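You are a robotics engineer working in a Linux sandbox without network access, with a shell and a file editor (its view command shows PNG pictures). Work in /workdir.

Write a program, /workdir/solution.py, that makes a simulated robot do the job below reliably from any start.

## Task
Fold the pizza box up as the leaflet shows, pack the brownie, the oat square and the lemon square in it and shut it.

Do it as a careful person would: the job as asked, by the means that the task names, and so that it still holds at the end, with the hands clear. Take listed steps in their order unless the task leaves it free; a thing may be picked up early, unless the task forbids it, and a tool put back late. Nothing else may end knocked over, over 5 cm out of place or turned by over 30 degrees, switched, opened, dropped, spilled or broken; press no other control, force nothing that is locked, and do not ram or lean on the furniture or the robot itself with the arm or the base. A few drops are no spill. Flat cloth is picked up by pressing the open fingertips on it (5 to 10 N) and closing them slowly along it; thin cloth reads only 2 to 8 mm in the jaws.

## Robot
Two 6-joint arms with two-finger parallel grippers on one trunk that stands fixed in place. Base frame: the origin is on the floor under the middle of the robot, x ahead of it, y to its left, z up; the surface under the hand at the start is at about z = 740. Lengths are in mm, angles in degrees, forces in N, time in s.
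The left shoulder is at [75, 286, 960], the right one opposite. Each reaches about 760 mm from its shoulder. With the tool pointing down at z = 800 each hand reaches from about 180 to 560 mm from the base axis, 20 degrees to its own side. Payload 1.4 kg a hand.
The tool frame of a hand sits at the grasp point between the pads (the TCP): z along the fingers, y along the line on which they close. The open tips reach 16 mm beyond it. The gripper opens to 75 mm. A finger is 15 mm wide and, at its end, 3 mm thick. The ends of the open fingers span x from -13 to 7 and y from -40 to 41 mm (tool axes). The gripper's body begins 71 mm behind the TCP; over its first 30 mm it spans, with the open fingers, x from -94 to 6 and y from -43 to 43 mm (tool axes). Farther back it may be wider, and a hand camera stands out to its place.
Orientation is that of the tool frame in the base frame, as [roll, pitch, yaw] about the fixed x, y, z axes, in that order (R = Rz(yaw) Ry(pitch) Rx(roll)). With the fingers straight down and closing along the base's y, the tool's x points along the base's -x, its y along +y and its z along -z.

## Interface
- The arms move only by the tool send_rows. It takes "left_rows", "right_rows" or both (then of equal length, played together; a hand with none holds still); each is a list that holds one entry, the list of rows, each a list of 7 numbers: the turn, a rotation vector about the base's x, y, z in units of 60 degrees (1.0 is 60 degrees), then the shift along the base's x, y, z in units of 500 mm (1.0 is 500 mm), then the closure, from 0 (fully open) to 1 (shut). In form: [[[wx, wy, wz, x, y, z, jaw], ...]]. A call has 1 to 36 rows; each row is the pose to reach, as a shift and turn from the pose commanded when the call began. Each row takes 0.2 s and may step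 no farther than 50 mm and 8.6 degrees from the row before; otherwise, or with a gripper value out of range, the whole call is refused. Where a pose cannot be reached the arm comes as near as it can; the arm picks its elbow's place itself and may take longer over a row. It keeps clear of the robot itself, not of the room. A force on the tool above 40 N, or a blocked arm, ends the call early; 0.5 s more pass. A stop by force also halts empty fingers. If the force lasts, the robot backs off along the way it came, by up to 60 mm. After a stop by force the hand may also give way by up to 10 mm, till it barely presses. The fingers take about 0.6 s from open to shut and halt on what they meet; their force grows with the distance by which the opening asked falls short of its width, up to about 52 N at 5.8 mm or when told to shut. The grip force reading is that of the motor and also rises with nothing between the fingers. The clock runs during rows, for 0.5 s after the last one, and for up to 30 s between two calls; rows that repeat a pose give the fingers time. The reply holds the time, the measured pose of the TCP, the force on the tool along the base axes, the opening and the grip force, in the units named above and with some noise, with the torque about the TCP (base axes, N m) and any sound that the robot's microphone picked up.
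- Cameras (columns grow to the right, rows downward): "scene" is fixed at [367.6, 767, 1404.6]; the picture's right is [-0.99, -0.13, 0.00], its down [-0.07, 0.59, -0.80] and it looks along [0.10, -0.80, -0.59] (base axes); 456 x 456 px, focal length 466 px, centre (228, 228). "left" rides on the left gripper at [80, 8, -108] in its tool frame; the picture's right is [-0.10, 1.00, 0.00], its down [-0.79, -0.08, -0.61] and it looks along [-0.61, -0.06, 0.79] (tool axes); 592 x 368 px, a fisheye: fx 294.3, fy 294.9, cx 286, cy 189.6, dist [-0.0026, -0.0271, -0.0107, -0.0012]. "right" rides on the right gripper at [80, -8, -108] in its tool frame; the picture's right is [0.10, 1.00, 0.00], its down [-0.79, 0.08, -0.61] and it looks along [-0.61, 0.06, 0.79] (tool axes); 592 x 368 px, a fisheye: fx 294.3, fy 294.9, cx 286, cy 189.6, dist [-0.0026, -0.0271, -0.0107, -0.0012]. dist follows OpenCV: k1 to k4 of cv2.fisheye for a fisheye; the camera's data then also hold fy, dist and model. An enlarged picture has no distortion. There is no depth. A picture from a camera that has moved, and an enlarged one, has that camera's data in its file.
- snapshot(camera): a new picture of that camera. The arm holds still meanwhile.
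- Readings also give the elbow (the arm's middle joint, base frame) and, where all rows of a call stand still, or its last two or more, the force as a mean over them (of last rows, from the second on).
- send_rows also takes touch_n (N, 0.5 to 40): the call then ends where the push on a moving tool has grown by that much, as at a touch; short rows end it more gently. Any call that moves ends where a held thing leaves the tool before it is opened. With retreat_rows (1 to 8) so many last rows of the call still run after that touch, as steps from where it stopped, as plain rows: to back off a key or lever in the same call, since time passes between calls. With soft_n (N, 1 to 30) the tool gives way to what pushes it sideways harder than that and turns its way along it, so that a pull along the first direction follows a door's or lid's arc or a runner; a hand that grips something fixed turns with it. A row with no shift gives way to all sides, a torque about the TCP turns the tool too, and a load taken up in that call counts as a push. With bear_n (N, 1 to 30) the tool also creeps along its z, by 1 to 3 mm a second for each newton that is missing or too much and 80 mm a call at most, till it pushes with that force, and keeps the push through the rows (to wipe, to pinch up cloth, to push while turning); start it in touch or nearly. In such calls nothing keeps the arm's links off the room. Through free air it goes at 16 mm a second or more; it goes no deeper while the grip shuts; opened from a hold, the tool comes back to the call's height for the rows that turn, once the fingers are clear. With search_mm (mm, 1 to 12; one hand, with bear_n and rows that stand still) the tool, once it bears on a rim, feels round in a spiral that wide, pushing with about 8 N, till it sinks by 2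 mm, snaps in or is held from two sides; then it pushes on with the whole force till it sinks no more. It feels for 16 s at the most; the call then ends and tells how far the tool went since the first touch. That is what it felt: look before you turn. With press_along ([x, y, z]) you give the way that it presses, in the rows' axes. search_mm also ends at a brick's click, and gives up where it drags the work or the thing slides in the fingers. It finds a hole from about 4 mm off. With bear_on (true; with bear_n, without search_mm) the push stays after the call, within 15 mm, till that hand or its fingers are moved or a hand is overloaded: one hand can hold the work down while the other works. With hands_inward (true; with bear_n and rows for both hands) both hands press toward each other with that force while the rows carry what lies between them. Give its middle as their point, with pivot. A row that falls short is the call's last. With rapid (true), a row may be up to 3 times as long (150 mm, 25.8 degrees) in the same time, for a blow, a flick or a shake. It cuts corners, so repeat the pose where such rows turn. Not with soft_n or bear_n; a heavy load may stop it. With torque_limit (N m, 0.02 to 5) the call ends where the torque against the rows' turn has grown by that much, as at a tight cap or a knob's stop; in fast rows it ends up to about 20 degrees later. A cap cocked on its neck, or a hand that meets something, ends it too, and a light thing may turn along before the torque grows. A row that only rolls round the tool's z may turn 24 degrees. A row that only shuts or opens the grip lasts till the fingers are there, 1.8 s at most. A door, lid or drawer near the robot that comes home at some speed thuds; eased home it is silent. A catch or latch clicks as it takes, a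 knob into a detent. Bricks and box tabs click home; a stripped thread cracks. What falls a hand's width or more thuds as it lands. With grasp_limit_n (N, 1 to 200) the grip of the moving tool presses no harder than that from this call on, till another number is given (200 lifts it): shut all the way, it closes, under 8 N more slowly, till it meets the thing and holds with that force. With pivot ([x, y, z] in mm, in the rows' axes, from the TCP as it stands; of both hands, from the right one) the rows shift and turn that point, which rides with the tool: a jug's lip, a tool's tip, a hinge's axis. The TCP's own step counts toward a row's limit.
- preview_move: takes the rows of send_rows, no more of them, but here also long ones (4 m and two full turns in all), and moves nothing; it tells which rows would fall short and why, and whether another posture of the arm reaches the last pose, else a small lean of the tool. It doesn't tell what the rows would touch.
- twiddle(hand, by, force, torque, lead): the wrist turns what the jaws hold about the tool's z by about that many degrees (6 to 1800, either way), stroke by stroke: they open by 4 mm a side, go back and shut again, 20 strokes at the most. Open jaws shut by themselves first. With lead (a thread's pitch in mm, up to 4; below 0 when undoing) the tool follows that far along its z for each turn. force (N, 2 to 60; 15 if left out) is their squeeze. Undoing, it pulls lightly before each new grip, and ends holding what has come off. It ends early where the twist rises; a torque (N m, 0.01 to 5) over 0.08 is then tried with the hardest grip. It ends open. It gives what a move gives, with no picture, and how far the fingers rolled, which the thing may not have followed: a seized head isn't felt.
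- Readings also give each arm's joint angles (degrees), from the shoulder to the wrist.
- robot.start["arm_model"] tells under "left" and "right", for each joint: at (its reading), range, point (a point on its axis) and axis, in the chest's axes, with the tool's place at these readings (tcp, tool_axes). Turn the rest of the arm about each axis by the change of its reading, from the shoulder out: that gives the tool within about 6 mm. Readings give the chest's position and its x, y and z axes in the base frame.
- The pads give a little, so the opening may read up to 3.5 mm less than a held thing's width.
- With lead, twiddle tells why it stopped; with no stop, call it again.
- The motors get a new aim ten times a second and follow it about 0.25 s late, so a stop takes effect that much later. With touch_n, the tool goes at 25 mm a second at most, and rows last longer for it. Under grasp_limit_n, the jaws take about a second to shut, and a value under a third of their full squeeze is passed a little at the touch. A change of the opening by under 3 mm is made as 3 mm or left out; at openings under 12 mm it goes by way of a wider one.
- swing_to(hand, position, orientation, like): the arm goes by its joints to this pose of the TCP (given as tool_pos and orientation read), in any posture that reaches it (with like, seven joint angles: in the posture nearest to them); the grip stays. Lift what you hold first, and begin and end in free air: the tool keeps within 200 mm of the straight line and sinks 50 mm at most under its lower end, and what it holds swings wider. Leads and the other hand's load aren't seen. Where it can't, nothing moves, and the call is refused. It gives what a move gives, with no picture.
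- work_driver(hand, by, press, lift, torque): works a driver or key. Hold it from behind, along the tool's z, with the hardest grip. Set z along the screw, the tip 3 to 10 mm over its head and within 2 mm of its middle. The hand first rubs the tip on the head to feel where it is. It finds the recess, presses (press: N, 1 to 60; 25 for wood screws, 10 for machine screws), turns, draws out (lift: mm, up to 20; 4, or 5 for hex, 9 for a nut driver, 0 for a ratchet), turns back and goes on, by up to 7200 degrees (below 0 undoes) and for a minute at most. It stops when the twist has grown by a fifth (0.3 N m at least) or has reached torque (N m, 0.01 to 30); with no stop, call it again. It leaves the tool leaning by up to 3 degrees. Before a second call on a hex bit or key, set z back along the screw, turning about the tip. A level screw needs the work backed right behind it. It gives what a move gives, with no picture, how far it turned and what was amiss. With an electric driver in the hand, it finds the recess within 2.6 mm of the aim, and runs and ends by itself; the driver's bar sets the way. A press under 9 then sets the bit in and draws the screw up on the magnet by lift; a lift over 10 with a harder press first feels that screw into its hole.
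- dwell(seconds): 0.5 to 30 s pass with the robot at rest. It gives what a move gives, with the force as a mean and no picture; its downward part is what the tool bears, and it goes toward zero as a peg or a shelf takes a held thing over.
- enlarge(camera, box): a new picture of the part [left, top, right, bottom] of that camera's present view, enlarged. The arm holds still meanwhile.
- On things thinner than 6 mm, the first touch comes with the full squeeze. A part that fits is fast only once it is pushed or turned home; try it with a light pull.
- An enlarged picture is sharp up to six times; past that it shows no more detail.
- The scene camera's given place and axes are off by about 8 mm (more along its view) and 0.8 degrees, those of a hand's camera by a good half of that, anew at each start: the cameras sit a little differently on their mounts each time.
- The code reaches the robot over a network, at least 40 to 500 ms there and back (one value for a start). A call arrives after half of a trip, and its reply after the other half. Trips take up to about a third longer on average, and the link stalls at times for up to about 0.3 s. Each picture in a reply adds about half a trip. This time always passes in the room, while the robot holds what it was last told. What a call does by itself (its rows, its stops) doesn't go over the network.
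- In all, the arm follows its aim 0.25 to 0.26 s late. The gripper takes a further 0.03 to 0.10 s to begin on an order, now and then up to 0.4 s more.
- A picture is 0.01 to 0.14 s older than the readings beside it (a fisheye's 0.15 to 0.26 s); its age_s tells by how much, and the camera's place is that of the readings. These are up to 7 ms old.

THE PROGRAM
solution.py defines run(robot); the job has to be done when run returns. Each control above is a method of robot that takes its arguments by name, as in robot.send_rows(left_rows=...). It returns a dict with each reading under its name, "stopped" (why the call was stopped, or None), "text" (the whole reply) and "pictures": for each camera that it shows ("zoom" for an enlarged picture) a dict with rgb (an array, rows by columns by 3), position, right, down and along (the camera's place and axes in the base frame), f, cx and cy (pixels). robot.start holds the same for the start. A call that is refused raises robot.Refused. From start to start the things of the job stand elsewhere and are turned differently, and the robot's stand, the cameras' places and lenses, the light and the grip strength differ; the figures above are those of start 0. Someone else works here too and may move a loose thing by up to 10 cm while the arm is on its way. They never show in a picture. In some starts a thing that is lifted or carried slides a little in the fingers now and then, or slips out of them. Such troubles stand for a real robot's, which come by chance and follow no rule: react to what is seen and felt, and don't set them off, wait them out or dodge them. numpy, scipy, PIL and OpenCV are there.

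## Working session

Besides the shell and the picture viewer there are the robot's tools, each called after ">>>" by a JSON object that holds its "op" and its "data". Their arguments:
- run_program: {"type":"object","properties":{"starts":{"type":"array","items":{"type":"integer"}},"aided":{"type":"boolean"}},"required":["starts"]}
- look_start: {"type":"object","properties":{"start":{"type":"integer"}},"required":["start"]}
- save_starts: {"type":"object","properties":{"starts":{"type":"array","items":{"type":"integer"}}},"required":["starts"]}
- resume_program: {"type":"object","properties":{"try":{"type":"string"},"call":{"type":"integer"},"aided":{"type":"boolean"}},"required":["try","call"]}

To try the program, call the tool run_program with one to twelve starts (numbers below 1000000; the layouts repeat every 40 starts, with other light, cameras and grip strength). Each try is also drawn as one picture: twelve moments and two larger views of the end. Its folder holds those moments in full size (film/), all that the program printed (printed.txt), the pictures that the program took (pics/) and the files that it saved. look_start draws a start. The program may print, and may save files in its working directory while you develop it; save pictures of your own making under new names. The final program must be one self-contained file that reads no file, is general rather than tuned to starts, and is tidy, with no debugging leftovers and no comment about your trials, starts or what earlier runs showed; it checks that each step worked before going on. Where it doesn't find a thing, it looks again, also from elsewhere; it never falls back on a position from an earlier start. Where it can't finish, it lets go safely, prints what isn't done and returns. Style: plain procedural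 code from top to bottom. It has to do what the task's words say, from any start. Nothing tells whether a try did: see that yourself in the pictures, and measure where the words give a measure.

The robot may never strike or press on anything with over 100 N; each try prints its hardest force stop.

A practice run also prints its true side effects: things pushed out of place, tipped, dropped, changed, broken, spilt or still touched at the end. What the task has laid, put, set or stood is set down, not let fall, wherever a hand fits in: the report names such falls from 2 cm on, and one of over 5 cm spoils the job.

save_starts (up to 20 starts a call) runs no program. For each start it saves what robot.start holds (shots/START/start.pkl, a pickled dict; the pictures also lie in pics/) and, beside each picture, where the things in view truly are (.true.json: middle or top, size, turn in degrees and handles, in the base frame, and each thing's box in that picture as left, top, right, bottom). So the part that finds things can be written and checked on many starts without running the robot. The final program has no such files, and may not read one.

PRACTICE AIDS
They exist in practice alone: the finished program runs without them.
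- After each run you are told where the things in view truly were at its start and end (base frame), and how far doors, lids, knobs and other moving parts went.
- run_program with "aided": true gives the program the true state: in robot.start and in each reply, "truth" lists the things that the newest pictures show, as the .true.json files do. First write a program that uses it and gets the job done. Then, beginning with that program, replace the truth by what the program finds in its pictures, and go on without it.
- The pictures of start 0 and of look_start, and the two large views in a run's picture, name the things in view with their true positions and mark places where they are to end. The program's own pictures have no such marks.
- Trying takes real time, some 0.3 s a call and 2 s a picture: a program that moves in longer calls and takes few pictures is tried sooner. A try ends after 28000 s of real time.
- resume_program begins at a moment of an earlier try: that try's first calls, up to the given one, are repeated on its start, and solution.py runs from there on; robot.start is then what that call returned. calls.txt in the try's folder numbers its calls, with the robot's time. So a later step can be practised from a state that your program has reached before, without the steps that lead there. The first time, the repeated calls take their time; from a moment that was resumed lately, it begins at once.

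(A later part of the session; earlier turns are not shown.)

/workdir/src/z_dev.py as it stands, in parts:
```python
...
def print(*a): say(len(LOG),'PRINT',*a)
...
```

>>> {"op": "run_program", "data": {"starts": [1,3,6,10,20,24,27,34,36,39], "aided": true}}

```text
start 1: the program ran to its end; ended at 1299 s after 521 calls; force stops 5, the hardest at 40 N; side effects: none; picture: runs/061_start1/film.png
truly, at the start (base frame, mm): pizza box middle [383.0, 165.0, 741.0], turned -89.0 degrees; brownie middle [553.0, -256.0, 761.0], turned 12.0 degrees; pizza box inside top [385.0, 165.0, 743.0], turned -89.0 degrees; oat square middle [540.0, -167.0, 761.0], turned 2.0 degrees; lemon square middle [527.0, -78.0, 761.0], turned 11.0 degrees; pizza box right front ear middle [277.0, 63.0, 741.0], turned to -0.0 degrees (shut 90.0, open 0.0); pizza box front wall middle [278.0, 163.0, 741.0], turned to -0.0 degrees (shut 90.0, open 0.0); pizza box right side middle [384.0, 64.0, 741.0], turned to -0.0 degrees (shut 90.0, open 0.0); pizza box wall top middle [251.0, 163.0, 741.0], turned to -0.0 degrees (shut 90.0, open 0.0); pizza box inner wall middle [224.0, 163.0, 741.0], turned to -0.0 degrees (shut 90.0, open 0.0); pizza box left front ear middle [275.0, 263.0, 741.0], turned to -0.0 degrees (shut 90.0, open 0.0); pizza box left side middle [382.0, 265.0, 741.0], turned to -0.0 degrees (shut 90.0, open 0.0); blue tray middle [414.0, -488.0, 755.0], turned -90.0 degrees; pizza box right back ear middle [489.0, 66.0, 741.0], turned to 0.0 degrees (shut 90.0, open 0.0); pizza box back wall middle [488.0, 166.0, 741.0], turned to -0.0 degrees (shut 90.0, open 0.0); pizza box left back ear middle [487.0, 266.0, 741.0], turned to 0.0 degrees (shut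 90.0, open 0.0)
truly, at the end (base frame, mm): pizza box middle [220.0, 158.0, 741.0], turned -90.0 degrees; brownie middle [553.0, -256.0, 761.0], turned 12.0 degrees; pizza box inside top [221.0, 158.0, 743.0], turned -90.0 degrees; oat square middle [540.0, -167.0, 761.0], turned 2.0 degrees; lemon square middle [527.0, -78.0, 761.0], turned 11.0 degrees; pizza box lid flap middle [518.0, 159.0, 751.0], turned to 30.0 degrees (shut 90.0, open 0.0); pizza box left lid wing middle [428.0, 249.0, 742.0], turned to 0.9 degrees (shut 90.0, open 0.0); pizza box lid middle [425.0, 158.0, 742.0], turned to 0.1 degrees (shut 90.0, open 0.0); sediment cartridge middle [559.0, 395.0, 790.0], turned -90.0 degrees; gooseneck spout middle [651.0, 395.0, 841.0], turned -90.0 degrees; mineral cartridge middle [474.0, 395.0, 790.0], turned -90.0 degrees; pizza box right lid wing middle [428.0, 68.0, 742.0], turned to 1.0 degrees (shut 90.0, open 0.0); carbon cartridge middle [389.0, 395.0, 790.0], turned -90.0 degrees; spout stand middle [669.0, 395.0, 758.0], turned -90.0 degrees; pizza box left back ear middle [301.0, 209.0, 765.0], turned to 82.1 degrees (shut 90.0, open 0.0); pizza box back wall middle [325.0, 158.0, 742.0], turned to -0.2 degrees (shut 90.0, open 0.0)
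truly, parts that move: pizza box right front ear turns from 90 (shut) to 0 (open) degrees: -0 at the start, -26.3 to 162.9 on the way, 89.6 at the end; pizza box front wall turns from 90 (shut) to 0 (open) degrees: -0 at the start, -0.2 to 91.3 on the way, 89.5 at the end; pizza box right side turns from 90 (shut) to 0 (open) degrees: -0 at the start, -0 to 148.2 on the way, 88.7 at the end; pizza box wall top turns from 90 (shut) to 0 (open) degrees: -0 at the start, -0.1 to 88.7 on the way, 80 at the end; pizza box inner wall turns from 90 (shut) to 0 (open) degrees: -0 at the start, -0.1 to 111.4 on the way, 99 at the end; pizza box left front ear turns from 90 (shut) to 0 (open) degrees: -0 at the start, -19.4 to 171.1 on the way, 89.6 at the end; pizza box left side turns from 90 (shut) to 0 (open) degrees: -0 at the start, -0 to 146 on the way, 89.9 at the end; pizza box right back ear turns from 90 (shut) to 0 (open) degrees: 0 at the start, -26.6 to 163.3 on the way, 85.8 at the end

start 3: the program ran to its end; ended at 1515 s after 524 calls; force stops 1, the hardest at 40 N; side effects: none; picture: runs/061_start3/film.png
truly, at the start (base frame, mm): pizza box middle [342.0, 179.0, 741.0], turned -86.0 degrees; brownie middle [588.0, -155.0, 761.0], turned 32.0 degrees; pizza box inside top [344.0, 179.0, 743.0], turned -86.0 degrees; oat square middle [547.0, -75.0, 761.0], turned 22.0 degrees; lemon square middle [505.0, 5.0, 761.0], turned 31.0 degrees; pizza box left side middle [335.0, 279.0, 741.0], turned to -0.0 degrees (shut 90.0, open 0.0); blue tray middle [364.0, -388.0, 755.0], turned -90.0 degrees; pizza box front wall middle [237.0, 172.0, 741.0], turned to -0.0 degrees (shut 90.0, open 0.0); pizza box left front ear middle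 [228.0, 271.0, 741.0], turned to -0.0 degrees (shut 90.0, open 0.0); pizza box back wall middle [447.0, 186.0, 741.0], turned to -0.0 degrees (shut 90.0, open 0.0); pizza box left back ear middle [439.0, 286.0, 741.0], turned to 0.0 degrees (shut 90.0, open 0.0); pizza box wall top middle [210.0, 170.0, 741.0], turned to -0.0 degrees (shut 90.0, open 0.0); sponge rack middle [264.0, -600.0, 769.0], turned -87.0 degrees; pizza box right side middle [349.0, 79.0, 741.0], turned to -0.0 degrees (shut 90.0, open 0.0); pizza box inner wall middle [184.0, 168.0, 741.0], turned to -0.0 degrees (shut 90.0, open 0.0); pizza box right front ear middle [242.0, 72.0, 741.0], turned to -0.0 degrees (shut 90.0, open 0.0)
truly, at the end (base frame, mm): pizza box middle [369.0, 184.0, 741.0], turned -89.0 degrees; brownie middle [588.0, -155.0, 761.0], turned 32.0 degrees; pizza box inside top [370.0, 184.0, 743.0], turned -89.0 degrees; oat square middle [547.0, -75.0, 761.0], turned 22.0 degrees; lemon square middle [338.0, 183.0, 752.0], turned 91.0 degrees; pizza box wall top middle [290.0, 183.0, 789.0], turned to 78.4 degrees (shut 90.0, open 0.0); pizza box inner wall middle [294.0, 183.0, 767.0], turned to 100.5 degrees (shut 90.0, open 0.0); pizza box front wall middle [287.0, 183.0, 765.0], turned to 89.5 degrees (shut 90.0, open 0.0); pizza box right front ear middle [291.0, 135.0, 766.0], turned to 89.6 degrees (shut 90.0, open 0.0); pizza box right side middle [369.0, 107.0, 765.0], turned to 89.0 degrees (shut 90.0, open 0.0); pizza box left side middle [368.0, 260.0, 765.0], turned to 89.2 degrees (shut 90.0, open 0.0); pizza box right back ear middle [449.0, 134.0, 765.0], turned to 87.3 degrees (shut 90.0, open 0.0); pizza box left back ear middle [447.0, 235.0, 765.0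], turned to 88.7 degrees (shut 90.0, open 0.0); pizza box back wall middle [469.0, 185.0, 756.0], turned to 37.5 degrees (shut 90.0, open 0.0); pizza box lid middle [538.0, 185.0, 828.0], turned to 11.2 degrees (shut 90.0, open 0.0); pizza box right lid wing middle [530.0, 103.0, 840.0], turned to 57.1 degrees (shut 90.0, open 0.0)
truly, parts that move: pizza box left side turns from 90 (shut) to 0 (open) degrees: -0 at the start, -0 to 146.9 on the way, 89.2 at the end; pizza box front wall turns from 90 (shut) to 0 (open) degrees: -0 at the start, -0.1 to 90.9 on the way, 89.5 at the end; pizza box left front ear turns from 90 (shut) to 0 (open) degrees: -0 at the start, -21.4 to 158.7 on the way, 89.6 at the end; pizza box back wall turns from 90 (shut) to 0 (open) degrees: -0 at the start, -1.6 to 38.3 on the way, 37.5 at the end; pizza box left back ear turns from 90 (shut) to 0 (open) degrees: 0 at the start, -21.6 to 167.4 on the way, 88.7 at the end; pizza box wall top turns from 90 (shut) to 0 (open) degrees: -0 at the start, -0.1 to 89.8 on the way, 78.4 at the end; pizza box right side turns from 90 (shut) to 0 (open) degrees: -0 at the start, -0 to 147.5 on the way, 89 at the end; pizza box inner wall turns from 90 (shut) to 0 (open) degrees: -0 at the start, -0.1 to 111 on the way, 100.5 at the end

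start 6: the program ran to its end; ended at 1233 s after 504 calls; force stops 1, the hardest at 40 N; side effects: none; picture: runs/061_start6/film.png
truly, at the start (base frame, mm): pizza box middle [326.0, 218.0, 741.0], turned -101.0 degrees; brownie middle [481.0, -153.0, 761.0], turned 46.0 degrees; pizza box inside top [328.0, 217.0, 743.0], turned -101.0 degrees; oat square middle [420.0, -86.0, 761.0], turned 36.0 degrees; lemon square middle [359.0, -20.0, 761.0], turned 45.0 degrees; pizza box back wall middle [429.0, 198.0, 741.0], turned to -0.0 degrees (shut 90.0, open 0.0); pizza box left side middle [345.0, 316.0, 741.0], turned to -0.0 degrees (shut 90.0, open 0.0); pizza box left back ear middle [448.0, 296.0, 741.0], turned to 0.0 degrees (shut 90.0, open 0.0); pizza box right side middle [307.0, 119.0, 741.0], turned to -0.0 degrees (shut 90.0, open 0.0); serving board middle [420.0, -86.0, 746.0], turned 42.0 degrees; pizza box front wall middle [223.0, 237.0, 741.0], turned to -0.0 degrees (shut 90.0, open 0.0); pizza box right back ear middle [410.0, 100.0, 741.0], turned to 0.0 degrees (shut 90.0, open 0.0); mineral cartridge middle [374.0, 445.0, 790.0], turned -90.0 degrees; pizza box left front ear middle [239.0, 336.0, 741.0], turned to -0.0 degrees (shut 90.0, open 0.0); pizza box lid middle [528.0, 179.0, 741.0], turned to 0.0 degrees (shut 90.0, open 0.0); pizza box wall top middle [196.0, 242.0, 741.0], turned to -0.0 degrees (shut 90.0, open 0.0)
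truly, at the end (base frame, mm): pizza box middle [355.0, 151.0, 741.0], turned -92.0 degrees; brownie middle [481.0, -153.0, 761.0], turned 46.0 degrees; pizza box inside top [356.0, 151.0, 743.0], turned -92.0 degrees; oat square middle [420.0, -86.0, 761.0], turned 36.0 degrees; lemon square middle [359.0, -20.0, 761.0], turned 45.0 degrees; pizza box lid flap middle [596.0, 144.0, 846.0], turned to 95.7 degrees (shut 90.0, open 0.0); pizza box right lid wing middle [539.0, 61.0, 800.0], turned to 46.0 degrees (shut 90.0, open 0.0); pizza box lid middle [546.0, 145.0, 787.0], turned to 32.7 degrees (shut 90.0, open 0.0); pizza box right back ear middle [433.0, 98.0, 765.0], turned to 85.8 degrees (shut 90.0, open 0.0); pizza box left lid wing middle [542.0, 227.0, 802.0], turned to 57.4 degrees (shut 90.0, open 0.0); pizza box left back ear middle [439.0, 199.0, 765.0], turned to 79.0 degrees (shut 90.0, open 0.0); pizza box back wall middle [460.0, 148.0, 742.0], turned to 2.3 degrees (shut 90.0, open 0.0); pizza box right side middle [353.0, 74.0, 765.0], turned to 89.2 degrees (shut 90.0, open 0.0); blue tray middle [314.0, -438.0, 755.0], turned -90.0 degrees; pizza box left side middle [357.0, 227.0, 765.0], turned to 89.2 degrees (shut 90.0, open 0.0); pizza box wall top middle [276.0, 153.0, 789.0], turned to 76.9 degrees (shut 90.0, open 0.0)
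truly, parts that move: pizza box back wall turns from 90 (shut) to 0 (open) degrees: -0 at the start, -1.6 to 18.4 on the way, 2.3 at the end; pizza box left side turns from 90 (shut) to 0 (open) degrees: -0 at the start, -0 to 147.8 on the way, 89.2 at the end; pizza box left back ear turns from 90 (shut) to 0 (open) degrees: 0 at the start, -24.2 to 164.1 on the way, 79 at the end; pizza box right side turns from 90 (shut) to 0 (open) degrees: -0 at the start, -0 to 149.5 on the way, 89.2 at the end; pizza box front wall turns from 90 (shut) to 0 (open) degrees: -0 at the start, -0.3 to 90.9 on the way, 89.6 at the end; pizza box right back ear turns from 90 (shut) to 0 (open) degrees: 0 at the start, -29.4 to 164 on the way, 85.8 at the end; pizza box left front ear turns from 90 (shut) to 0 (open) degrees: -0 at the start, -24 to 162.8 on the way, 89.6 at the end; pizza box lid turns from 90 (shut) to 0 (open) degrees: 0 at the start, -0.6 to 105.7 on the way, 32.7 at the end

start 10: the program ran to its end; ended at 1231 s after 472 calls; force stops 3, the hardest at 40 N; side effects: none; picture: runs/061_start10/film.png
truly, at the start (base frame, mm): pizza box middle [360.0, 176.0, 741.0], turned -114.0 degrees; brownie middle [458.0, -213.0, 761.0], turned 53.0 degrees; pizza box inside top [362.0, 175.0, 743.0], turned -114.0 degrees; oat square middle [390.0, -154.0, 761.0], turned 43.0 degrees; lemon square middle [322.0, -96.0, 761.0], turned 52.0 degrees; serving board middle [390.0, -154.0, 746.0], turned 49.0 degrees; pizza box right side middle [320.0, 84.0, 741.0], turned to -0.0 degrees (shut 90.0, open 0.0); pizza box right back ear middle [416.0, 43.0, 741.0], turned to 0.0 degrees (shut 90.0, open 0.0); pizza box right front ear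 middle [222.0, 128.0, 741.0], turned to -0.0 degrees (shut 90.0, open 0.0); pizza box front wall middle [264.0, 218.0, 741.0], turned to -0.0 degrees (shut 90.0, open 0.0); pizza box wall top middle [239.0, 229.0, 741.0], turned to -0.0 degrees (shut 90.0, open 0.0); pizza box inner wall middle [215.0, 240.0, 741.0], turned to 0.0 degrees (shut 90.0, open 0.0); pizza box back wall middle [457.0, 134.0, 741.0], turned to -0.0 degrees (shut 90.0, open 0.0); pizza box right lid wing middle [515.0, 10.0, 741.0], turned to 0.0 degrees (shut 90.0, open 0.0); pizza box left side middle [401.0, 268.0, 741.0], turned to -0.0 degrees (shut 90.0, open 0.0); pizza box left front ear middle [302.0, 311.0, 741.0], turned to -0.0 degrees (shut 90.0, open 0.0)
truly, at the end (base frame, mm): pizza box middle [187.0, 125.0, 742.0], turned -88.0 degrees; brownie middle [458.0, -213.0, 761.0], turned 53.0 degrees; pizza box inside top [189.0, 125.0, 743.0], turned -88.0 degrees; oat square middle [390.0, -154.0, 761.0], turned 43.0 degrees; lemon square middle [322.0, -96.0, 761.0], turned 52.0 degrees; pizza box lid flap middle [484.0, 137.0, 753.0], turned to 36.5 degrees (shut 90.0, open 0.0); pizza box left lid wing middle [391.0, 223.0, 742.0], turned to 1.3 degrees (shut 90.0, open 0.0); gooseneck spout middle [601.0, 395.0, 841.0], turned -90.0 degrees; pizza box lid middle [392.0, 133.0, 742.0], turned to 0.1 degrees (shut 90.0, open 0.0); sediment cartridge middle [509.0, 395.0, 790.0], turned -90.0 degrees; mineral cartridge middle [424.0, 395.0, 790.0], turned -90.0 degrees; pizza box right lid wing middle [399.0, 43.0, 742.0], turned to 0.8 degrees (shut 90.0, open 0.0); spout stand middle [619.0, 395.0, 758.0], turned -90.0 degrees; pizza box back wall middle [292.0, 129.0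, 742.0], turned to -0.2 degrees (shut 90.0, open 0.0); pizza box left back ear middle [265.0, 178.0, 765.0], turned to 84.8 degrees (shut 90.0, open 0.0); carbon cartridge middle [339.0, 395.0, 790.0], turned -90.0 degrees
truly, parts that move: pizza box right side turns from 90 (shut) to 0 (open) degrees: -0 at the start, -0 to 147.8 on the way, 88.9 at the end; pizza box right back ear turns from 90 (shut) to 0 (open) degrees: 0 at the start, -25 to 163.9 on the way, 85.7 at the end; pizza box right front ear turns from 90 (shut) to 0 (open) degrees: -0 at the start, -24.7 to 165.2 on the way, 89.6 at the end; pizza box front wall turns from 90 (shut) to 0 (open) degrees: -0 at the start, -0.1 to 90.5 on the way, 89.5 at the end; pizza box wall top turns from 90 (shut) to 0 (open) degrees: -0 at the start, -0.1 to 92 on the way, 81.3 at the end; pizza box inner wall turns from 90 (shut) to 0 (open) degrees: 0 at the start, -0.1 to 107 on the way, 97.7 at the end; pizza box back wall turns from 90 (shut) to 0 (open) degrees: -0 at the start, -1.7 to 0.4 on the way, -0.2 at the end; pizza box right lid wing turns from 90 (shut) to 0 (open) degrees: 0 at the start, 0 to 0.8 on the way, 0.8 at the end

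start 20: the program ran to its end; ended at 1523 s after 635 calls; force stops 0; side effects: none; picture: runs/061_start20/film.png
truly, at the start (base frame, mm): pizza box middle [339.0, 153.0, 741.0], turned -100.0 degrees; brownie middle [657.0, -79.0, 761.0], turned 143.0 degrees; pizza box inside top [340.0, 152.0, 743.0], turned -100.0 degrees; oat square middle [599.0, -147.0, 761.0], turned 133.0 degrees; lemon square middle [540.0, -216.0, 761.0], turned 142.0 degrees; pizza box left side middle [357.0, 251.0, 741.0], turned to -0.0 degrees (shut 90.0, open 0.0); pizza box back wall middle [442.0, 134.0, 741.0], turned to -0.0 degrees (shut 90.0, open 0.0); pizza box right side middle [321.0, 54.0, 741.0], turned to 0.0 degrees (shut 90.0, open 0.0); pizza box left back ear middle [460.0, 232.0, 741.0], turned to 0.0 degrees (shut 90.0, open 0.0); pizza box front wall middle [235.0, 172.0, 741.0], turned to -0.0 degrees (shut 90.0, open 0.0); pizza box right back ear middle [424.0, 35.0, 741.0], turned to 0.0 degrees (shut 90.0, open 0.0); pizza box wall top middle [209.0, 177.0, 741.0], turned to -0.0 degrees (shut 90.0, open 0.0); pizza box left front ear middle [251.0, 271.0, 741.0], turned to -0.0 degrees (shut 90.0, open 0.0); pizza box right front ear middle [215.0, 74.0, 741.0], turned to -0.0 degrees (shut 90.0, open 0.0); pizza box inner wall middle [183.0, 182.0, 741.0], turned to -0.0 degrees (shut 90.0, open 0.0); carbon cartridge middle [389.0, 395.0, 790.0], turned -90.0 degrees
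truly, at the end (base frame, mm): pizza box middle [384.0, 144.0, 741.0], turned -102.0 degrees; brownie middle [353.0, 148.0, 752.0], turned 168.0 degrees; pizza box inside top [385.0, 144.0, 743.0], turned -102.0 degrees; oat square middle [419.0, 172.0, 752.0], turned 168.0 degrees; lemon square middle [407.0, 107.0, 752.0], turned 168.0 degrees; pizza box right side middle [367.0, 69.0, 765.0], turned to 88.8 degrees (shut 90.0, open 0.0); pizza box right back ear middle [450.0, 78.0, 765.0], turned to 87.8 degrees (shut 90.0, open 0.0); pizza box wall top middle [307.0, 161.0, 789.0], turned to 80.3 degrees (shut 90.0, open 0.0); pizza box right front ear middle [297.0, 114.0, 766.0], turned to 89.6 degrees (shut 90.0, open 0.0); pizza box inner wall middle [311.0, 160.0, 766.0], turned to 98.7 degrees (shut 90.0, open 0.0); pizza box right lid wing middle [543.0, 24.0, 820.0], turned to 50.7 degrees (shut 90.0, open 0.0); pizza box front wall middle [304.0, 161.0, 765.0], turned to 89.5 degrees (shut 90.0, open 0.0); pizza box left back ear middle [471.0, 176.0, 765.0], turned to 89.4 degrees (shut 90.0, open 0.0); pizza box back wall middle [484.0, 122.0, 752.0], turned to 27.3 degrees (shut 90.0, open 0.0); pizza box left side middle [400.0, 219.0, 765.0], turned to 89.2 degrees (shut 90.0, open 0.0); pizza box lid middle [566.0, 104.0, 807.0], turned to 7.4 degrees (shut 90.0, open 0.0)
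truly, parts that move: pizza box left side turns from 90 (shut) to 0 (open) degrees: -0 at the start, -0 to 145.9 on the way, 89.2 at the end; pizza box back wall turns from 90 (shut) to 0 (open) degrees: -0 at the start, -1.6 to 35.1 on the way, 27.3 at the end; pizza box right side turns from 90 (shut) to 0 (open) degrees: 0 at the start, 0 to 139.3 on the way, 88.8 at the end; pizza box left back ear turns from 90 (shut) to 0 (open) degrees: 0 at the start, -20.4 to 168 on the way, 89.4 at the end; pizza box front wall turns from 90 (shut) to 0 (open) degrees: -0 at the start, -0.1 to 91.5 on the way, 89.5 at the end; pizza box right back ear turns from 90 (shut) to 0 (open) degrees: 0 at the start, -9.8 to 164.5 on the way, 87.8 at the end; pizza box wall top turns from 90 (shut) to 0 (open) degrees: -0 at the start, -0.1 to 93.6 on the way, 80.3 at the end; pizza box left front ear turns from 90 (shut) to 0 (open) degrees: -0 at the start, -20.1 to 164.2 on the way, 89.6 at the end

start 24: the program ran to its end; ended at 1043 s after 409 calls; force stops 0; side effects: none; picture: runs/061_start24/film.png
truly, at the start (base frame, mm): pizza box middle [378.0, 63.0, 741.0], turned -122.0 degrees; brownie middle [414.0, -251.0, 761.0], turned 76.0 degrees; pizza box inside top [380.0, 62.0, 743.0], turned -122.0 degrees; oat square middle [329.0, -223.0, 761.0], turned 66.0 degrees; lemon square middle [243.0, -195.0, 761.0], turned 75.0 degrees; pizza box right front ear middle [234.0, 36.0, 741.0], turned to -0.0 degrees (shut 90.0, open 0.0); pizza box front wall middle [289.0, 120.0, 741.0], turned to -0.0 degrees (shut 90.0, open 0.0); pizza box wall top middle [266.0, 134.0, 741.0], turned to -0.0 degrees (shut 90.0, open 0.0); pizza box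 inner wall middle [244.0, 148.0, 741.0], turned to 0.0 degrees (shut 90.0, open 0.0); pizza box right side middle [324.0, -21.0, 741.0], turned to -0.0 degrees (shut 90.0, open 0.0); serving board middle [329.0, -223.0, 746.0], turned 72.0 degrees; pizza box left front ear middle [341.0, 205.0, 741.0], turned to -0.0 degrees (shut 90.0, open 0.0); pizza box right back ear middle [413.0, -77.0, 741.0], turned to 0.0 degrees (shut 90.0, open 0.0); carbon cartridge middle [289.0, 295.0, 790.0], turned -90.0 degrees; pizza box left side middle [432.0, 148.0, 741.0], turned to -0.0 degrees (shut 90.0, open 0.0); pizza box back wall middle [467.0, 7.0, 741.0], turned to -0.0 degrees (shut 90.0, open 0.0)
truly, at the end (base frame, mm): pizza box middle [410.0, 142.0, 741.0], turned -91.0 degrees; brownie middle [414.0, -251.0, 761.0], turned 76.0 degrees; pizza box inside top [412.0, 142.0, 743.0], turned -91.0 degrees; oat square middle [329.0, -223.0, 761.0], turned 66.0 degrees; lemon square middle [243.0, -195.0, 761.0], turned 75.0 degrees; pizza box inner wall middle [293.0, 145.0, 807.0], turned to 1.8 degrees (shut 90.0, open 0.0); pizza box wall top middle [298.0, 145.0, 782.0], turned to 25.5 degrees (shut 90.0, open 0.0); pizza box right front ear middle [322.0, 84.0, 774.0], turned to 73.3 degrees (shut 90.0, open 0.0); pizza box front wall middle [314.0, 144.0, 760.0], turned to 51.0 degrees (shut 90.0, open 0.0); seal ring middle [249.0, 443.0, 762.0], turned -90.0 degrees; pizza box left front ear middle [331.0, 196.0, 770.0], turned to 85.6 degrees (shut 90.0, open 0.0); seal ring middle [249.0, 535.0, 762.0], turned -90.0 degrees; carbon cartridge middle [289.0, 295.0, 790.0], turned -90.0 degrees; pizza box right side middle [408.0, 56.0, 763.0], turned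 to 66.6 degrees (shut 90.0, open 0.0); seal board middle [249.0, 535.0, 750.0], turned -90.0 degrees; mineral cartridge middle [374.0, 295.0, 790.0], turned -90.0 degrees
truly, parts that move: pizza box right front ear turns from 90 (shut) to 0 (open) degrees: -0 at the start, -16.3 to 169.5 on the way, 73.3 at the end; pizza box front wall turns from 90 (shut) to 0 (open) degrees: -0 at the start, -0 to 93.7 on the way, 51 at the end; pizza box wall top turns from 90 (shut) to 0 (open) degrees: -0 at the start, -0.1 to 93.9 on the way, 25.5 at the end; pizza box inner wall turns from 90 (shut) to 0 (open) degrees: 0 at the start, -3.7 to 12.4 on the way, 1.8 at the end; pizza box right side turns from 90 (shut) to 0 (open) degrees: -0 at the start, -0 to 143.9 on the way, 66.6 at the end; pizza box left front ear turns from 90 (shut) to 0 (open) degrees: -0 at the start, -10.1 to 165.5 on the way, 85.6 at the end; pizza box right back ear turns from 90 (shut) to 0 (open) degrees: 0 at the start, -16.6 to 169.2 on the way, 86.5 at the end; pizza box left side turns from 90 (shut) to 0 (open) degrees: -0 at the start, -0 to 139.8 on the way, 80.4 at the end

start 27: the program ran to its end; ended at 1132 s after 450 calls; force stops 3, the hardest at 40 N; side effects: none; picture: runs/061_start27/film.png
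truly, at the start (base frame, mm): pizza box middle [269.0, 170.0, 741.0], turned -92.0 degrees; brownie middle [481.0, -10.0, 761.0], turned 165.0 degrees; pizza box inside top [271.0, 170.0, 743.0], turned -92.0 degrees; oat square middle [451.0, -95.0, 761.0], turned 155.0 degrees; lemon square middle [421.0, -180.0, 761.0], turned 164.0 degrees; pizza box right side middle [267.0, 70.0, 741.0], turned to -0.0 degrees (shut 90.0, open 0.0); serving board middle [451.0, -95.0, 746.0], turned 161.0 degrees; pizza box right front ear middle [159.0, 73.0, 741.0], turned to -0.0 degrees (shut 90.0, open 0.0); pizza box front wall middle [164.0, 173.0, 741.0], turned to -0.0 degrees (shut 90.0, open 0.0); pizza box right back ear middle [371.0, 67.0, 741.0], turned to 0.0 degrees (shut 90.0, open 0.0); pizza box back wall middle [375.0, 167.0, 741.0], turned to -0.0 degrees (shut 90.0, open 0.0); pizza box left side middle [272.0, 270.0, 741.0], turned to -0.0 degrees (shut 90.0, open 0.0); pizza box left front ear middle [165.0, 273.0, 741.0], turned to -0.0 degrees (shut 90.0, open 0.0); pizza box left back ear middle [377.0, 267.0, 741.0], turned to 0.0 degrees (shut 90.0, open 0.0); pizza box right lid wing middle [475.0, 74.0, 741.0], turned to 0.0 degrees (shut 90.0, open 0.0); pizza box lid middle [475.0, 164.0, 741.0], turned to 0.0 degrees (shut 90.0, open 0.0)
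truly, at the end (base frame, mm): pizza box middle [203.0, 179.0, 742.0], turned -87.0 degrees; brownie middle [481.0, -10.0, 761.0], turned 165.0 degrees; pizza box inside top [205.0, 179.0, 743.0], turned -87.0 degrees; oat square middle [451.0, -95.0, 761.0], turned 155.0 degrees; lemon square middle [421.0, -180.0, 761.0], turned 164.0 degrees; pizza box lid flap middle [501.0, 193.0, 752.0], turned to 32.9 degrees (shut 90.0, open 0.0); pizza box lid middle [408.0, 189.0, 741.0], turned to 0.0 degrees (shut 90.0, open 0.0); pizza box left lid wing middle [407.0, 279.0, 742.0], turned to 1.1 degrees (shut 90.0, open 0.0); gooseneck spout middle [551.0, 445.0, 841.0], turned -90.0 degrees; pizza box right lid wing middle [416.0, 99.0, 742.0], turned to 0.7 degrees (shut 90.0, open 0.0); sediment cartridge middle [459.0, 445.0, 790.0], turned -90.0 degrees; pizza box left back ear middle [283.0, 233.0, 765.0], turned to 81.7 degrees (shut 90.0, open 0.0); pizza box back wall middle [308.0, 184.0, 741.0], turned to -0.0 degrees (shut 90.0, open 0.0); blue tray middle [314.0, -438.0, 755.0], turned -90.0 degrees; pizza box right back ear middle [288.0, 132.0, 765.0], turned to 80.8 degrees (shut 90.0, open 0.0); mineral cartridge middle [374.0, 445.0, 790.0], turned -90.0 degrees
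truly, parts that move: pizza box right side turns from 90 (shut) to 0 (open) degrees: -0 at the start, -0 to 147.2 on the way, 89.3 at the end; pizza box right front ear turns from 90 (shut) to 0 (open) degrees: -0 at the start, -25.2 to 164.4 on the way, 89.6 at the end; pizza box front wall turns from 90 (shut) to 0 (open) degrees: -0 at the start, -0.1 to 90.9 on the way, 89.5 at the end; pizza box right back ear turns from 90 (shut) to 0 (open) degrees: 0 at the start, -25.6 to 160 on the way, 80.8 at the end; pizza box back wall turns from 90 (shut) to 0 (open) degrees: -0 at the start, -1.5 to 0.4 on the way, -0 at the end; pizza box left side turns from 90 (shut) to 0 (open) degrees: -0 at the start, -0 to 147 on the way, 89 at the end; pizza box left front ear turns from 90 (shut) to 0 (open) degrees: -0 at the start, -22.9 to 164.6 on the way, 89.6 at the end; pizza box left back ear turns from 90 (shut) to 0 (open) degrees: 0 at the start, -23.1 to 166 on the way, 81.7 at the end

start 34: the program ran to its end; ended at 876 s after 300 calls; force stops 1, the hardest at 40 N; side effects: none; picture: runs/061_start34/film.png
truly, at the start (base frame, mm): pizza box middle [347.0, 99.0, 741.0], turned -90.0 degrees; brownie middle [446.0, -125.0, 761.0], turned 171.0 degrees; pizza box inside top [348.0, 99.0, 743.0], turned -90.0 degrees; oat square middle [426.0, -213.0, 761.0], turned 161.0 degrees; lemon square middle [407.0, -301.0, 761.0], turned 170.0 degrees; pizza box right front ear middle [239.0, -1.0, 741.0], turned to -0.0 degrees (shut 90.0, open 0.0); pizza box front wall middle [241.0, 99.0, 741.0], turned to -0.0 degrees (shut 90.0, open 0.0); pizza box wall top middle [215.0, 99.0, 741.0], turned to -0.0 degrees (shut 90.0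, open 0.0); pizza box right side middle [347.0, -2.0, 741.0], turned to 0.0 degrees (shut 90.0, open 0.0); pizza box inner wall middle [188.0, 99.0, 741.0], turned to -0.0 degrees (shut 90.0, open 0.0); pizza box left front ear middle [239.0, 199.0, 741.0], turned to -0.0 degrees (shut 90.0, open 0.0); pizza box left side middle [347.0, 199.0, 741.0], turned to 0.0 degrees (shut 90.0, open 0.0); pizza box right back ear middle [451.0, -1.0, 741.0], turned to 0.0 degrees (shut 90.0, open 0.0); pizza box back wall middle [452.0, 99.0, 741.0], turned to -0.0 degrees (shut 90.0, open 0.0); serving board middle [426.0, -213.0, 746.0], turned 167.0 degrees; pizza box left back ear middle [451.0, 199.0, 741.0], turned to 0.0 degrees (shut 90.0, open 0.0)
truly, at the end (base frame, mm): pizza box middle [402.0, 136.0, 741.0], turned -90.0 degrees; brownie middle [446.0, -125.0, 761.0], turned 171.0 degrees; pizza box inside top [404.0, 136.0, 743.0], turned -90.0 degrees; oat square middle [426.0, -213.0, 761.0], turned 161.0 degrees; lemon square middle [407.0, -301.0, 761.0], turned 170.0 degrees; pizza box inner wall middle [309.0, 136.0, 800.0], turned to 38.1 degrees (shut 90.0, open 0.0); pizza box right side middle [402.0, 56.0, 765.0], turned to 81.1 degrees (shut 90.0, open 0.0); pizza box right back ear middle [484.0, 82.0, 769.0], turned to 81.6 degrees (shut 90.0, open 0.0); pizza box left back ear middle [483.0, 190.0, 769.0], turned to 83.2 degrees (shut 90.0, open 0.0); pizza box left side middle [402.0, 216.0, 765.0], turned to 81.7 degrees (shut 90.0, open 0.0); pizza box right front ear middle [322.0, 85.0, 769.0], turned to 87.5 degrees (shut 90.0, open 0.0); pizza box left front ear middle [323.0, 187.0, 769.0], turned to 88.0 degrees (shut 90.0, open 0.0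); pizza box wall top middle [291.0, 136.0, 781.0], turned to 49.8 degrees (shut 90.0, open 0.0); pizza box front wall middle [305.0, 136.0, 760.0], turned to 50.4 degrees (shut 90.0, open 0.0); pizza box back wall middle [507.0, 136.0, 742.0], turned to 0.0 degrees (shut 90.0, open 0.0); carbon cartridge middle [389.0, 345.0, 790.0], turned -90.0 degrees
truly, parts that move: pizza box right front ear turns from 90 (shut) to 0 (open) degrees: -0 at the start, -18.5 to 164.9 on the way, 87.5 at the end; pizza box front wall turns from 90 (shut) to 0 (open) degrees: -0 at the start, -0.1 to 91.2 on the way, 50.4 at the end; pizza box wall top turns from 90 (shut) to 0 (open) degrees: -0 at the start, -0.1 to 90.3 on the way, 49.8 at the end; pizza box right side turns from 90 (shut) to 0 (open) degrees: 0 at the start, 0 to 145.5 on the way, 81.1 at the end; pizza box inner wall turns from 90 (shut) to 0 (open) degrees: -0 at the start, -0 to 69.3 on the way, 38.1 at the end; pizza box left front ear turns from 90 (shut) to 0 (open) degrees: -0 at the start, -22.4 to 165.4 on the way, 88 at the end; pizza box left side turns from 90 (shut) to 0 (open) degrees: 0 at the start, 0 to 147.1 on the way, 81.7 at the end; pizza box right back ear turns from 90 (shut) to 0 (open) degrees: 0 at the start, -18.7 to 159.8 on the way, 81.6 at the end

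start 36: the program ran to its end; ended at 1052 s after 414 calls; force stops 0; side effects: none; picture: runs/061_start36/film.png
truly, at the start (base frame, mm): pizza box middle [371.0, 230.0, 741.0], turned -98.0 degrees; brownie middle [592.0, -175.0, 761.0], turned 42.0 degrees; pizza box inside top [373.0, 230.0, 743.0], turned -98.0 degrees; oat square middle [536.0, -104.0, 761.0], turned 32.0 degrees; lemon square middle [481.0, -33.0, 761.0], turned 41.0 degrees; blue tray middle [364.0, -438.0, 755.0], turned -90.0 degrees; pizza box right front ear middle [251.0, 146.0, 741.0], turned to -0.0 degrees (shut 90.0, open 0.0); pizza box right side middle [357.0, 131.0, 741.0], turned to -0.0 degrees (shut 90.0, open 0.0); pizza box front wall middle [267.0, 245.0, 741.0], turned to -0.0 degrees (shut 90.0, open 0.0); pizza box wall top middle [240.0, 249.0, 741.0], turned to -0.0 degrees (shut 90.0, open 0.0); pizza box inner wall middle [214.0, 252.0, 741.0], turned to 0.0 degrees (shut 90.0, open 0.0); sponge rack middle [264.0, -650.0, 769.0], turned -87.0 degrees; pizza box left front ear middle [279.0, 344.0, 741.0], turned to -0.0 degrees (shut 90.0, open 0.0); pizza box right back ear middle [461.0, 117.0, 741.0], turned to 0.0 degrees (shut 90.0, open 0.0); pizza box left side middle [385.0, 329.0, 741.0], turned to -0.0 degrees (shut 90.0, open 0.0); pizza box back wall middle [475.0, 215.0, 741.0], turned to -0.0 degrees (shut 90.0, open 0.0)
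truly, at the end (base frame, mm): pizza box middle [204.0, 161.0, 742.0], turned -88.0 degrees; brownie middle [592.0, -175.0, 761.0], turned 42.0 degrees; pizza box inside top [205.0, 161.0, 743.0], turned -88.0 degrees; oat square middle [536.0, -104.0, 761.0], turned 32.0 degrees; lemon square middle [481.0, -33.0, 761.0], turned 41.0 degrees; pizza box lid flap middle [501.0, 173.0, 751.0], turned to 30.9 degrees (shut 90.0, open 0.0); pizza box left lid wing middle [408.0, 260.0, 742.0], turned to 0.7 degrees (shut 90.0, open 0.0); pizza box lid middle [409.0, 169.0, 742.0], turned to 0.1 degrees (shut 90.0, open 0.0); pizza box right lid wing middle [416.0, 80.0, 742.0], turned to 0.9 degrees (shut 90.0, open 0.0); sediment cartridge middle [509.0, 445.0, 790.0], turned -90.0 degrees; gooseneck spout middle [600.0, 445.0, 841.0], turned -90.0 degrees; pizza box left back ear middle [285.0, 215.0, 765.0], turned to 78.9 degrees (shut 90.0, open 0.0); pizza box back wall middle [309.0, 165.0, 742.0], turned to -0.2 degrees (shut 90.0, open 0.0); mineral cartridge middle [424.0, 445.0, 790.0], turned -90.0 degrees; pizza box right back ear middle [287.0, 114.0, 765.0], turned to 82.4 degrees (shut 90.0, open 0.0); blue tray middle [364.0, -438.0, 755.0], turned -90.0 degrees
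truly, parts that move: pizza box right front ear turns from 90 (shut) to 0 (open) degrees: -0 at the start, -23.1 to 160.3 on the way, 89.6 at the end; pizza box right side turns from 90 (shut) to 0 (open) degrees: -0 at the start, -0 to 147.4 on the way, 89.3 at the end; pizza box front wall turns from 90 (shut) to 0 (open) degrees: -0 at the start, -0.1 to 90 on the way, 89.4 at the end; pizza box wall top turns from 90 (shut) to 0 (open) degrees: -0 at the start, -0.1 to 91.2 on the way, 83.7 at the end; pizza box inner wall turns from 90 (shut) to 0 (open) degrees: 0 at the start, -0.1 to 110.8 on the way, 95.4 at the end; pizza box left front ear turns from 90 (shut) to 0 (open) degrees: -0 at the start, -27.4 to 165 on the way, 89.6 at the end; pizza box right back ear turns from 90 (shut) to 0 (open) degrees: 0 at the start, -23.3 to 161.1 on the way, 82.4 at the end; pizza box left side turns from 90 (shut) to 0 (open) degrees: -0 at the start, -0 to 148.7 on the way, 89.2 at the end

start 39: the program ran to its end; ended at 1050 s after 413 calls; force stops 1, the hardest at 40 N; side effects: none; picture: runs/061_start39/film.png
truly, at the start (base frame, mm): pizza box middle [373.0, 243.0, 741.0], turned -79.0 degrees; brownie middle [371.0, -44.0, 761.0], turned -87.0 degrees; pizza box inside top [375.0, 243.0, 743.0], turned -79.0 degrees; oat square middle [461.0, -45.0, 761.0], turned -97.0 degrees; lemon square middle [551.0, -46.0, 761.0], turned -88.0 degrees; blue tray middle [364.0, -438.0, 755.0], turned -90.0 degrees; pizza box front wall middle [270.0, 223.0, 741.0], turned to -0.0 degrees (shut 90.0, open 0.0); pizza box right side middle [392.0, 145.0, 741.0], turned to -0.0 degrees (shut 90.0, open 0.0); pizza box right front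 ear middle [287.0, 124.0, 741.0], turned to -0.0 degrees (shut 90.0, open 0.0); pizza box wall top middle [244.0, 218.0, 741.0], turned to -0.0 degrees (shut 90.0, open 0.0); pizza box inner wall middle [218.0, 213.0, 741.0], turned to 0.0 degrees (shut 90.0, open 0.0); pizza box left side middle [354.0, 341.0, 741.0], turned to -0.0 degrees (shut 90.0, open 0.0); soap dispenser middle [494.0, -615.0, 789.0], turned -90.0 degrees; pizza box left front ear middle [249.0, 321.0, 741.0], turned to -0.0 degrees (shut 90.0, open 0.0); pizza box back wall middle [477.0, 263.0, 741.0], turned to -0.0 degrees (shut 90.0, open 0.0); pizza box right back ear middle [495.0, 165.0, 741.0], turned to 0.0 degrees (shut 90.0, open 0.0)
truly, at the end (base frame, mm): pizza box middle [385.0, 162.0, 741.0], turned -91.0 degrees; brownie middle [371.0, -44.0, 761.0], turned -87.0 degrees; pizza box inside top [386.0, 162.0, 743.0], turned -91.0 degrees; oat square middle [461.0, -45.0, 761.0], turned -97.0 degrees; lemon square middle [551.0, -46.0, 761.0], turned -88.0 degrees; pizza box inner wall middle [297.0, 163.0, 792.0], turned to 70.8 degrees (shut 90.0, open 0.0); pizza box wall top middle [274.0, 163.0, 782.0], turned to 40.0 degrees (shut 90.0, open 0.0); pizza box right front ear middle [303.0, 113.0, 768.0], turned to 85.2 degrees (shut 90.0, open 0.0); pizza box front wall middle [288.0, 163.0, 760.0], turned to 52.3 degrees (shut 90.0, open 0.0); pizza box left front ear middle [306.0, 213.0, 768.0], turned to 87.5 degrees (shut 90.0, open 0.0); carbon cartridge middle [339.0, 445.0, 790.0], turned -90.0 degrees; pizza box right side middle [383.0, 82.0, 765.0], turned to 83.5 degrees (shut 90.0, open 0.0); seal ring middle [299.0, 593.0, 762.0], turned -90.0 degrees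; pizza box left side middle [386.0, 240.0, 765.0], turned to 84.7 degrees (shut 90.0, open 0.0); mineral cartridge middle [424.0, 445.0, 790.0], turned -90.0 degrees; pizza box right back ear middle [466.0, 107.0, 768.0], turned to 82.0 degrees (shut 90.0, open 0.0)
truly, parts that move: pizza box front wall turns from 90 (shut) to 0 (open) degrees: -0 at the start, -0.1 to 91.2 on the way, 52.3 at the end; pizza box right side turns from 90 (shut) to 0 (open) degrees: -0 at the start, -0 to 146.3 on the way, 83.5 at the end; pizza box right front ear turns from 90 (shut) to 0 (open) degrees: -0 at the start, -20.8 to 164.7 on the way, 85.2 at the end; pizza box wall top turns from 90 (shut) to 0 (open) degrees: -0 at the start, -0.1 to 72.1 on the way, 40 at the end; pizza box inner wall turns from 90 (shut) to 0 (open) degrees: 0 at the start, 0 to 121.5 on the way, 70.8 at the end; pizza box left side turns from 90 (shut) to 0 (open) degrees: -0 at the start, -0 to 147.3 on the way, 84.7 at the end; pizza box left front ear turns from 90 (shut) to 0 (open) degrees: -0 at the start, -23.4 to 169.8 on the way, 87.5 at the end; pizza box back wall turns from 90 (shut) to 0 (open) degrees: -0 at the start, -2.6 to 0.5 on the way, -2.4 at the end
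```

```bash
cd /workdir; cat > dev/sum2.py <<'E'
#!/usr/bin/env python3
# very compact: sum2.py RUN first-last [starts]
import sys,glob,re
a,b=map(int,sys.argv[2].split('-'))
for d in sorted(glob.glob('/workdir/runs/%s_*'%sys.argv[1])):
    if sys.argv[3:] and d.split('start')[1] not in sys.argv[3:]: continue
    o=['['+d.split('_')[-1][5:]+']'];step=-1;names='finding,folding the s,folding the e,locking,creasing,raising,packing,shutting'.split(',')
    for l in open(d+'/out.txt'):
        w=l.split()
        if len(w)<2 or w[1]=='.': continue
        if w[1]=='=====':
            step=[i for i,n in enumerate(names) if n in l][0]
            if a<=step<=b: o.append(f'|{step}@{w[0]}')
        if not a<=step<=b: continue
        if w[1]=='planned': o.append(w[0]+w[2][0]+('' if float(w[4])>10 else '('+w[4]+')'))
        elif w[1]=='drag': o.append('D')
        elif w[1]=='look':
            p=re.findall(r' ([a-z]+)(-?\d+)(?:/(-?\d+))?',' '+' '.join(x for x in l.split('|')[0].split()[3:] if x[0] not in 'qd'))
            o.append(('BAD'+w[4][2:]+w[5] if 'BAD' in l else '')+('{'+','.join(n+(c if c and abs(int(c)-int(e))<5 else e+('/'+c if c else '')) for n,e,c in p)+'}' if p else ''))
        elif w[1]=='glance':
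            if w[3]!='ok': o.append('MOVED')
        elif w[1]=='PRINT': o.append(w[0]+'!'+('40N' if 'force on' in l else ' '.join(w[3:12])))
        elif w[0]=='!!':
            if 'click' in l: o.append('click'*l.count('click'))
        elif w[1]=='end': o.append(' '.join(w[:4]))
        elif 'Error' in l or 'Unfinished:' in l: o.append(l.strip()[-70:])
    print(' '.join(x for x in o if x))
E
python3 dev/sum2.py 061 1-3
```

```text
[1] |1@60 60l {ls41} 79l 82!40N {ls41} 87l {ls58} 94l 97!40N {ls58} 102l {ls74} 109l {ls83,lfe1/-7,lbe1/-7} 116l {rs37} 134l {rs56} 141l {rs76} 148l 152!40N {rs76} 157l 161!40N {rs76} 166l {rs85,rfe-1/-9} |2@173 D 180l {ls83,lfe31} 193l BAD.81d-0,-0,-0{ls80,lfe98/87} 205r {rs83,rfe3} D 225r {rs72,rfe55} 237r BAD.86d-1,1,1{rs74,rfe95/85} 249l {ls79,lbe84} 262r {rs79,rbe83} 275l BAD.85d-3,-1,1{rs66/79,rbe4/88} |3@288 288l {fw18,wt1,iw0} 296r 305!the inner wall is not down BAD.76d-1,-2,0{fw51,wt22/49,iw29/40,rs77/85} D D 325r BAD.84d-0,-3,1{fw52,wt31/49,iw41/65} 341r clickclick
[10] |1@61 61l {ls5} 72l {ls35} 90l {ls54} 97l 101!40N {ls54} 106l {ls74} 113l {ls84,lfe-2/-9} 120l {rs34} 138l {rs54} 145l {rs75} 152l {rs84} |2@159 159l {ls84,lfe33} 172l BAD.82d0,1,-0{ls77,lfe98/85} 184r 189!the arm would meet the robot's body {rs84,rfe-9} D 202r {rs84,rfe48} 214r {rs79,rfe86} 226l {ls78,lbe87} D 247r {rs81,rbe88} |3@259 259l {fw19,wt0,iw-0,ls78/85} 266r {fw90,wt84/76,iw96/102} 282r clickclick
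[20] |1@60 60l BAD.90d1,0,1{ls13/7} 71l {ls37} 89l {ls59} 96l {ls75} 103l {ls83,lbe-0/-5} 110l {rs10} 120l {rs37} 138l {rs58} 145l {rs75} 154l {rs79} 163l {rs82} |2@172 D 179l {ls83,lfe33} 193l BAD.82d1,1,0{ls77,lfe98/85} 205r {rs83,rfe48} 218r {rs79,rfe85} 230l {ls78,lbe85} 243l {ls79,lbe90} 255r {rs78,rbe84} 268r {rs80,rbe88} |3@280 280l {fw18,wt1,iw0} 287l 297!the inner wall is not down BAD.74d-1,0,1{fw51,wt22/52,iw29/35} D 309r clickclick
[24] |1@63 63l {ls1} 75l {ls35} 93l {ls59} 100l {ls76} 107l {ls81} 114l {rs0} 124l {rs0} 134l {rs0} 144l {rs38} 162l {rs57} 169l {rs74} 176l {rs82} |2@183 183l BAD.79d1,1,-0{ls78,lfe96/86} D 204r {rs83,rfe18} 216r {rs80,rfe78} 228r BAD.88d1,-1,0{rs76,rfe101/90} 240l {ls77,lbe83} 253r {rs78,rbe88} |3@266 D 273l BAD.83d0,-2,1{fw11/16,wt0,iw5/0,lbe83/76} D 288r 298!the inner wall is not down BAD.81d0,-1,0{fw51,wt14/51,iw17/2} 303r 315!the inner wall is not down BAD.60d1,-6,2{fw51,wt19/29,iw24/1,rs75/67,rfe90/79} D 329r 339!the inner wall is not down BAD.69d-0,-1,0{fw51,wt29/54,iw39/2,rs67/83,rfe80/89} 344r 358!the inner wall is not down BAD.68d1,-5,1{fw51,wt20/27,iw25/1,rs73/67,rfe89/80} 365r 375!the inner wall is not down BAD.60d-3,7,-1{fw51,wt17/51,iw23/2,rs72/83,rfe80/89} D 388r 401!the inner wall is not down BAD.62d2,2,-0{fw51,wt26,iw41/2,rs83/67,rfe89/73} <run_path>.Unfinished: the front wall does not lock 408 end t1043 cpu140
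[27] |1@60 D 68l {ls36} 86l {ls57} 93l {ls74} 100l {ls83,lbe-1/-7} 107l {rs36} 125l 128!40N {rs36} 133l {rs59} 140l {rs76} 147l {rs84} |2@154 D 161l {ls83,lfe18} 174l BAD.72d-1,0,-1{ls83,lfe96/56} 186l BAD.74d-1,-0,-1{ls78,lfe98/85} D 206r {rs84,rfe23} 218r {rs81,rfe85} 230l {ls80,lbe85} D 251r {rs80,rbe82} |3@263 263l {fw16,wt0,iw0} D 277r clickclick
[3] |1@60 60l {ls11} 71l {ls38} 89l {ls58} 96l {ls77} 103l {ls85} 110l {rs10} 120l {rs37} 138l {rs58} 145l {rs76} 152l {rs84,rfe-0/-9,rbe-2/-9} |2@159 D 166l {ls85,lfe28} 179l BAD.76d-1,0,-0{ls84,lfe96/83,rs85/79} D 199r {rs84,rfe11} 211r {rs85,rfe72} 223r {rs80,rfe87} 235l {ls80,lbe89} D 256l {rs78,rbe87} |3@269 269l {fw18,wt1,iw-0} 277r BAD.75d2,1,-0{fw51,wt18/49,iw24/66} 293r 300!the arm would meet the robot's body BAD.82d-2,-0,-0{fw51,wt31/49,iw41/66} D 313r clickclick
[34] |1@60 60l {ls37} 79l {ls58} 86l {ls76} 95l {ls84,lbe1/-9} 102l BAD.90d0,-0,0{rs2/9} 112l {rs39} 130l {rs58} 137l 141!40N {rs66} 146l {rs81} |2@153 D 160l {ls84,lfe38} 173l BAD.80d1,1,-0{ls79,lfe96/89} 185r {rs81,rfe48} 198r BAD.89d-1,-0,0{rs79,rfe94/88} 210l {ls80,lbe84} 223r {rs78,rbe82} |3@236 236l {fw18,wt1,iw0} D 250r 259!the inner wall is not down BAD.77d-1,1,-0{fw51,wt18/50,iw23/38} D D D D D <run_path>.Unfinished: the arms do not reach the box 300 end t875 cpu907
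[36] |1@60 60l {ls34} 79l {ls52} 86l {ls75} 93l {ls85,lbe-1/-9} 100l {rs34} 118l {rs56} 125l {rs74} 132l {rs84,rfe-2/-9,rbe-3/-10} |2@139 139l {ls85,lfe34} 152l {ls85,lfe67} 164l {ls81,lfe86} D 184r {rs84,rfe82} 196l {ls80,lbe84} D 217r {rs83,rbe84} |3@229 229l {fw16,wt0,iw-0,lbe85/79} D 243r clickclick
[39] |1@63 63l {ls32} 82l {ls39} 89l {ls58} 96l {ls75} 103l {ls84,lbe-1/-7} 110l BAD.87d-2,-0,1{lbe-1/-7,rs12/3} 120l {rs35} 138l 142!40N {rs51} 147l {rs74} 154l {rs83} |2@161 D 168l {ls84,lfe8} 181l {ls84,lfe21} 193l {ls84,lfe40,rs85/79} 205l {ls83,lfe87,rs85/79} D 225r {rs83,rfe49} 237r BAD.85d-1,1,0{rs76,rfe97/85} 249l {ls80,lbe85} D 270r(9) {rs78,rbe83} |3@282 282l {fw16,wt0,iw0,ls78/85} D 296r BAD.80d-0,-3,-0{fw52,wt34,iw53/70} 312r {fw52,wt45/35,iw63/70} 329r {fw52,wt44/35,iw63/71,rs78/84} 350r {fw52,wt46/38,iw64/71,rs76/84} 371r {fw52,wt46/40,iw65/71} D 396r {fw52,wt46/40,iw65/71} <run_path>.Unfinished: the front wall does not lock 412 end t1050 cpu133
[6] |1@66 66l {ls36} 86l {ls59} 93l {ls75} 100l {ls84,lfe0/-8,lbe-0/-8} 107l {rs36} 125l {rs58} 132l {rs76} 139l 143!40N {rs76} 148l {rs85,rfe-3/-10,rbe-2/-11} |2@155 155l {ls84,lfe36} 168l {ls78,lfe84} D 188r {rs85,rfe59} 200r {rs80,rfe86} 212l {ls78,lbe85} 225r {rs82,rbe87} |3@238 238l {fw15,wt0,iw0,lbe87/78} D D {lfe79/84} 259r clickclick
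```

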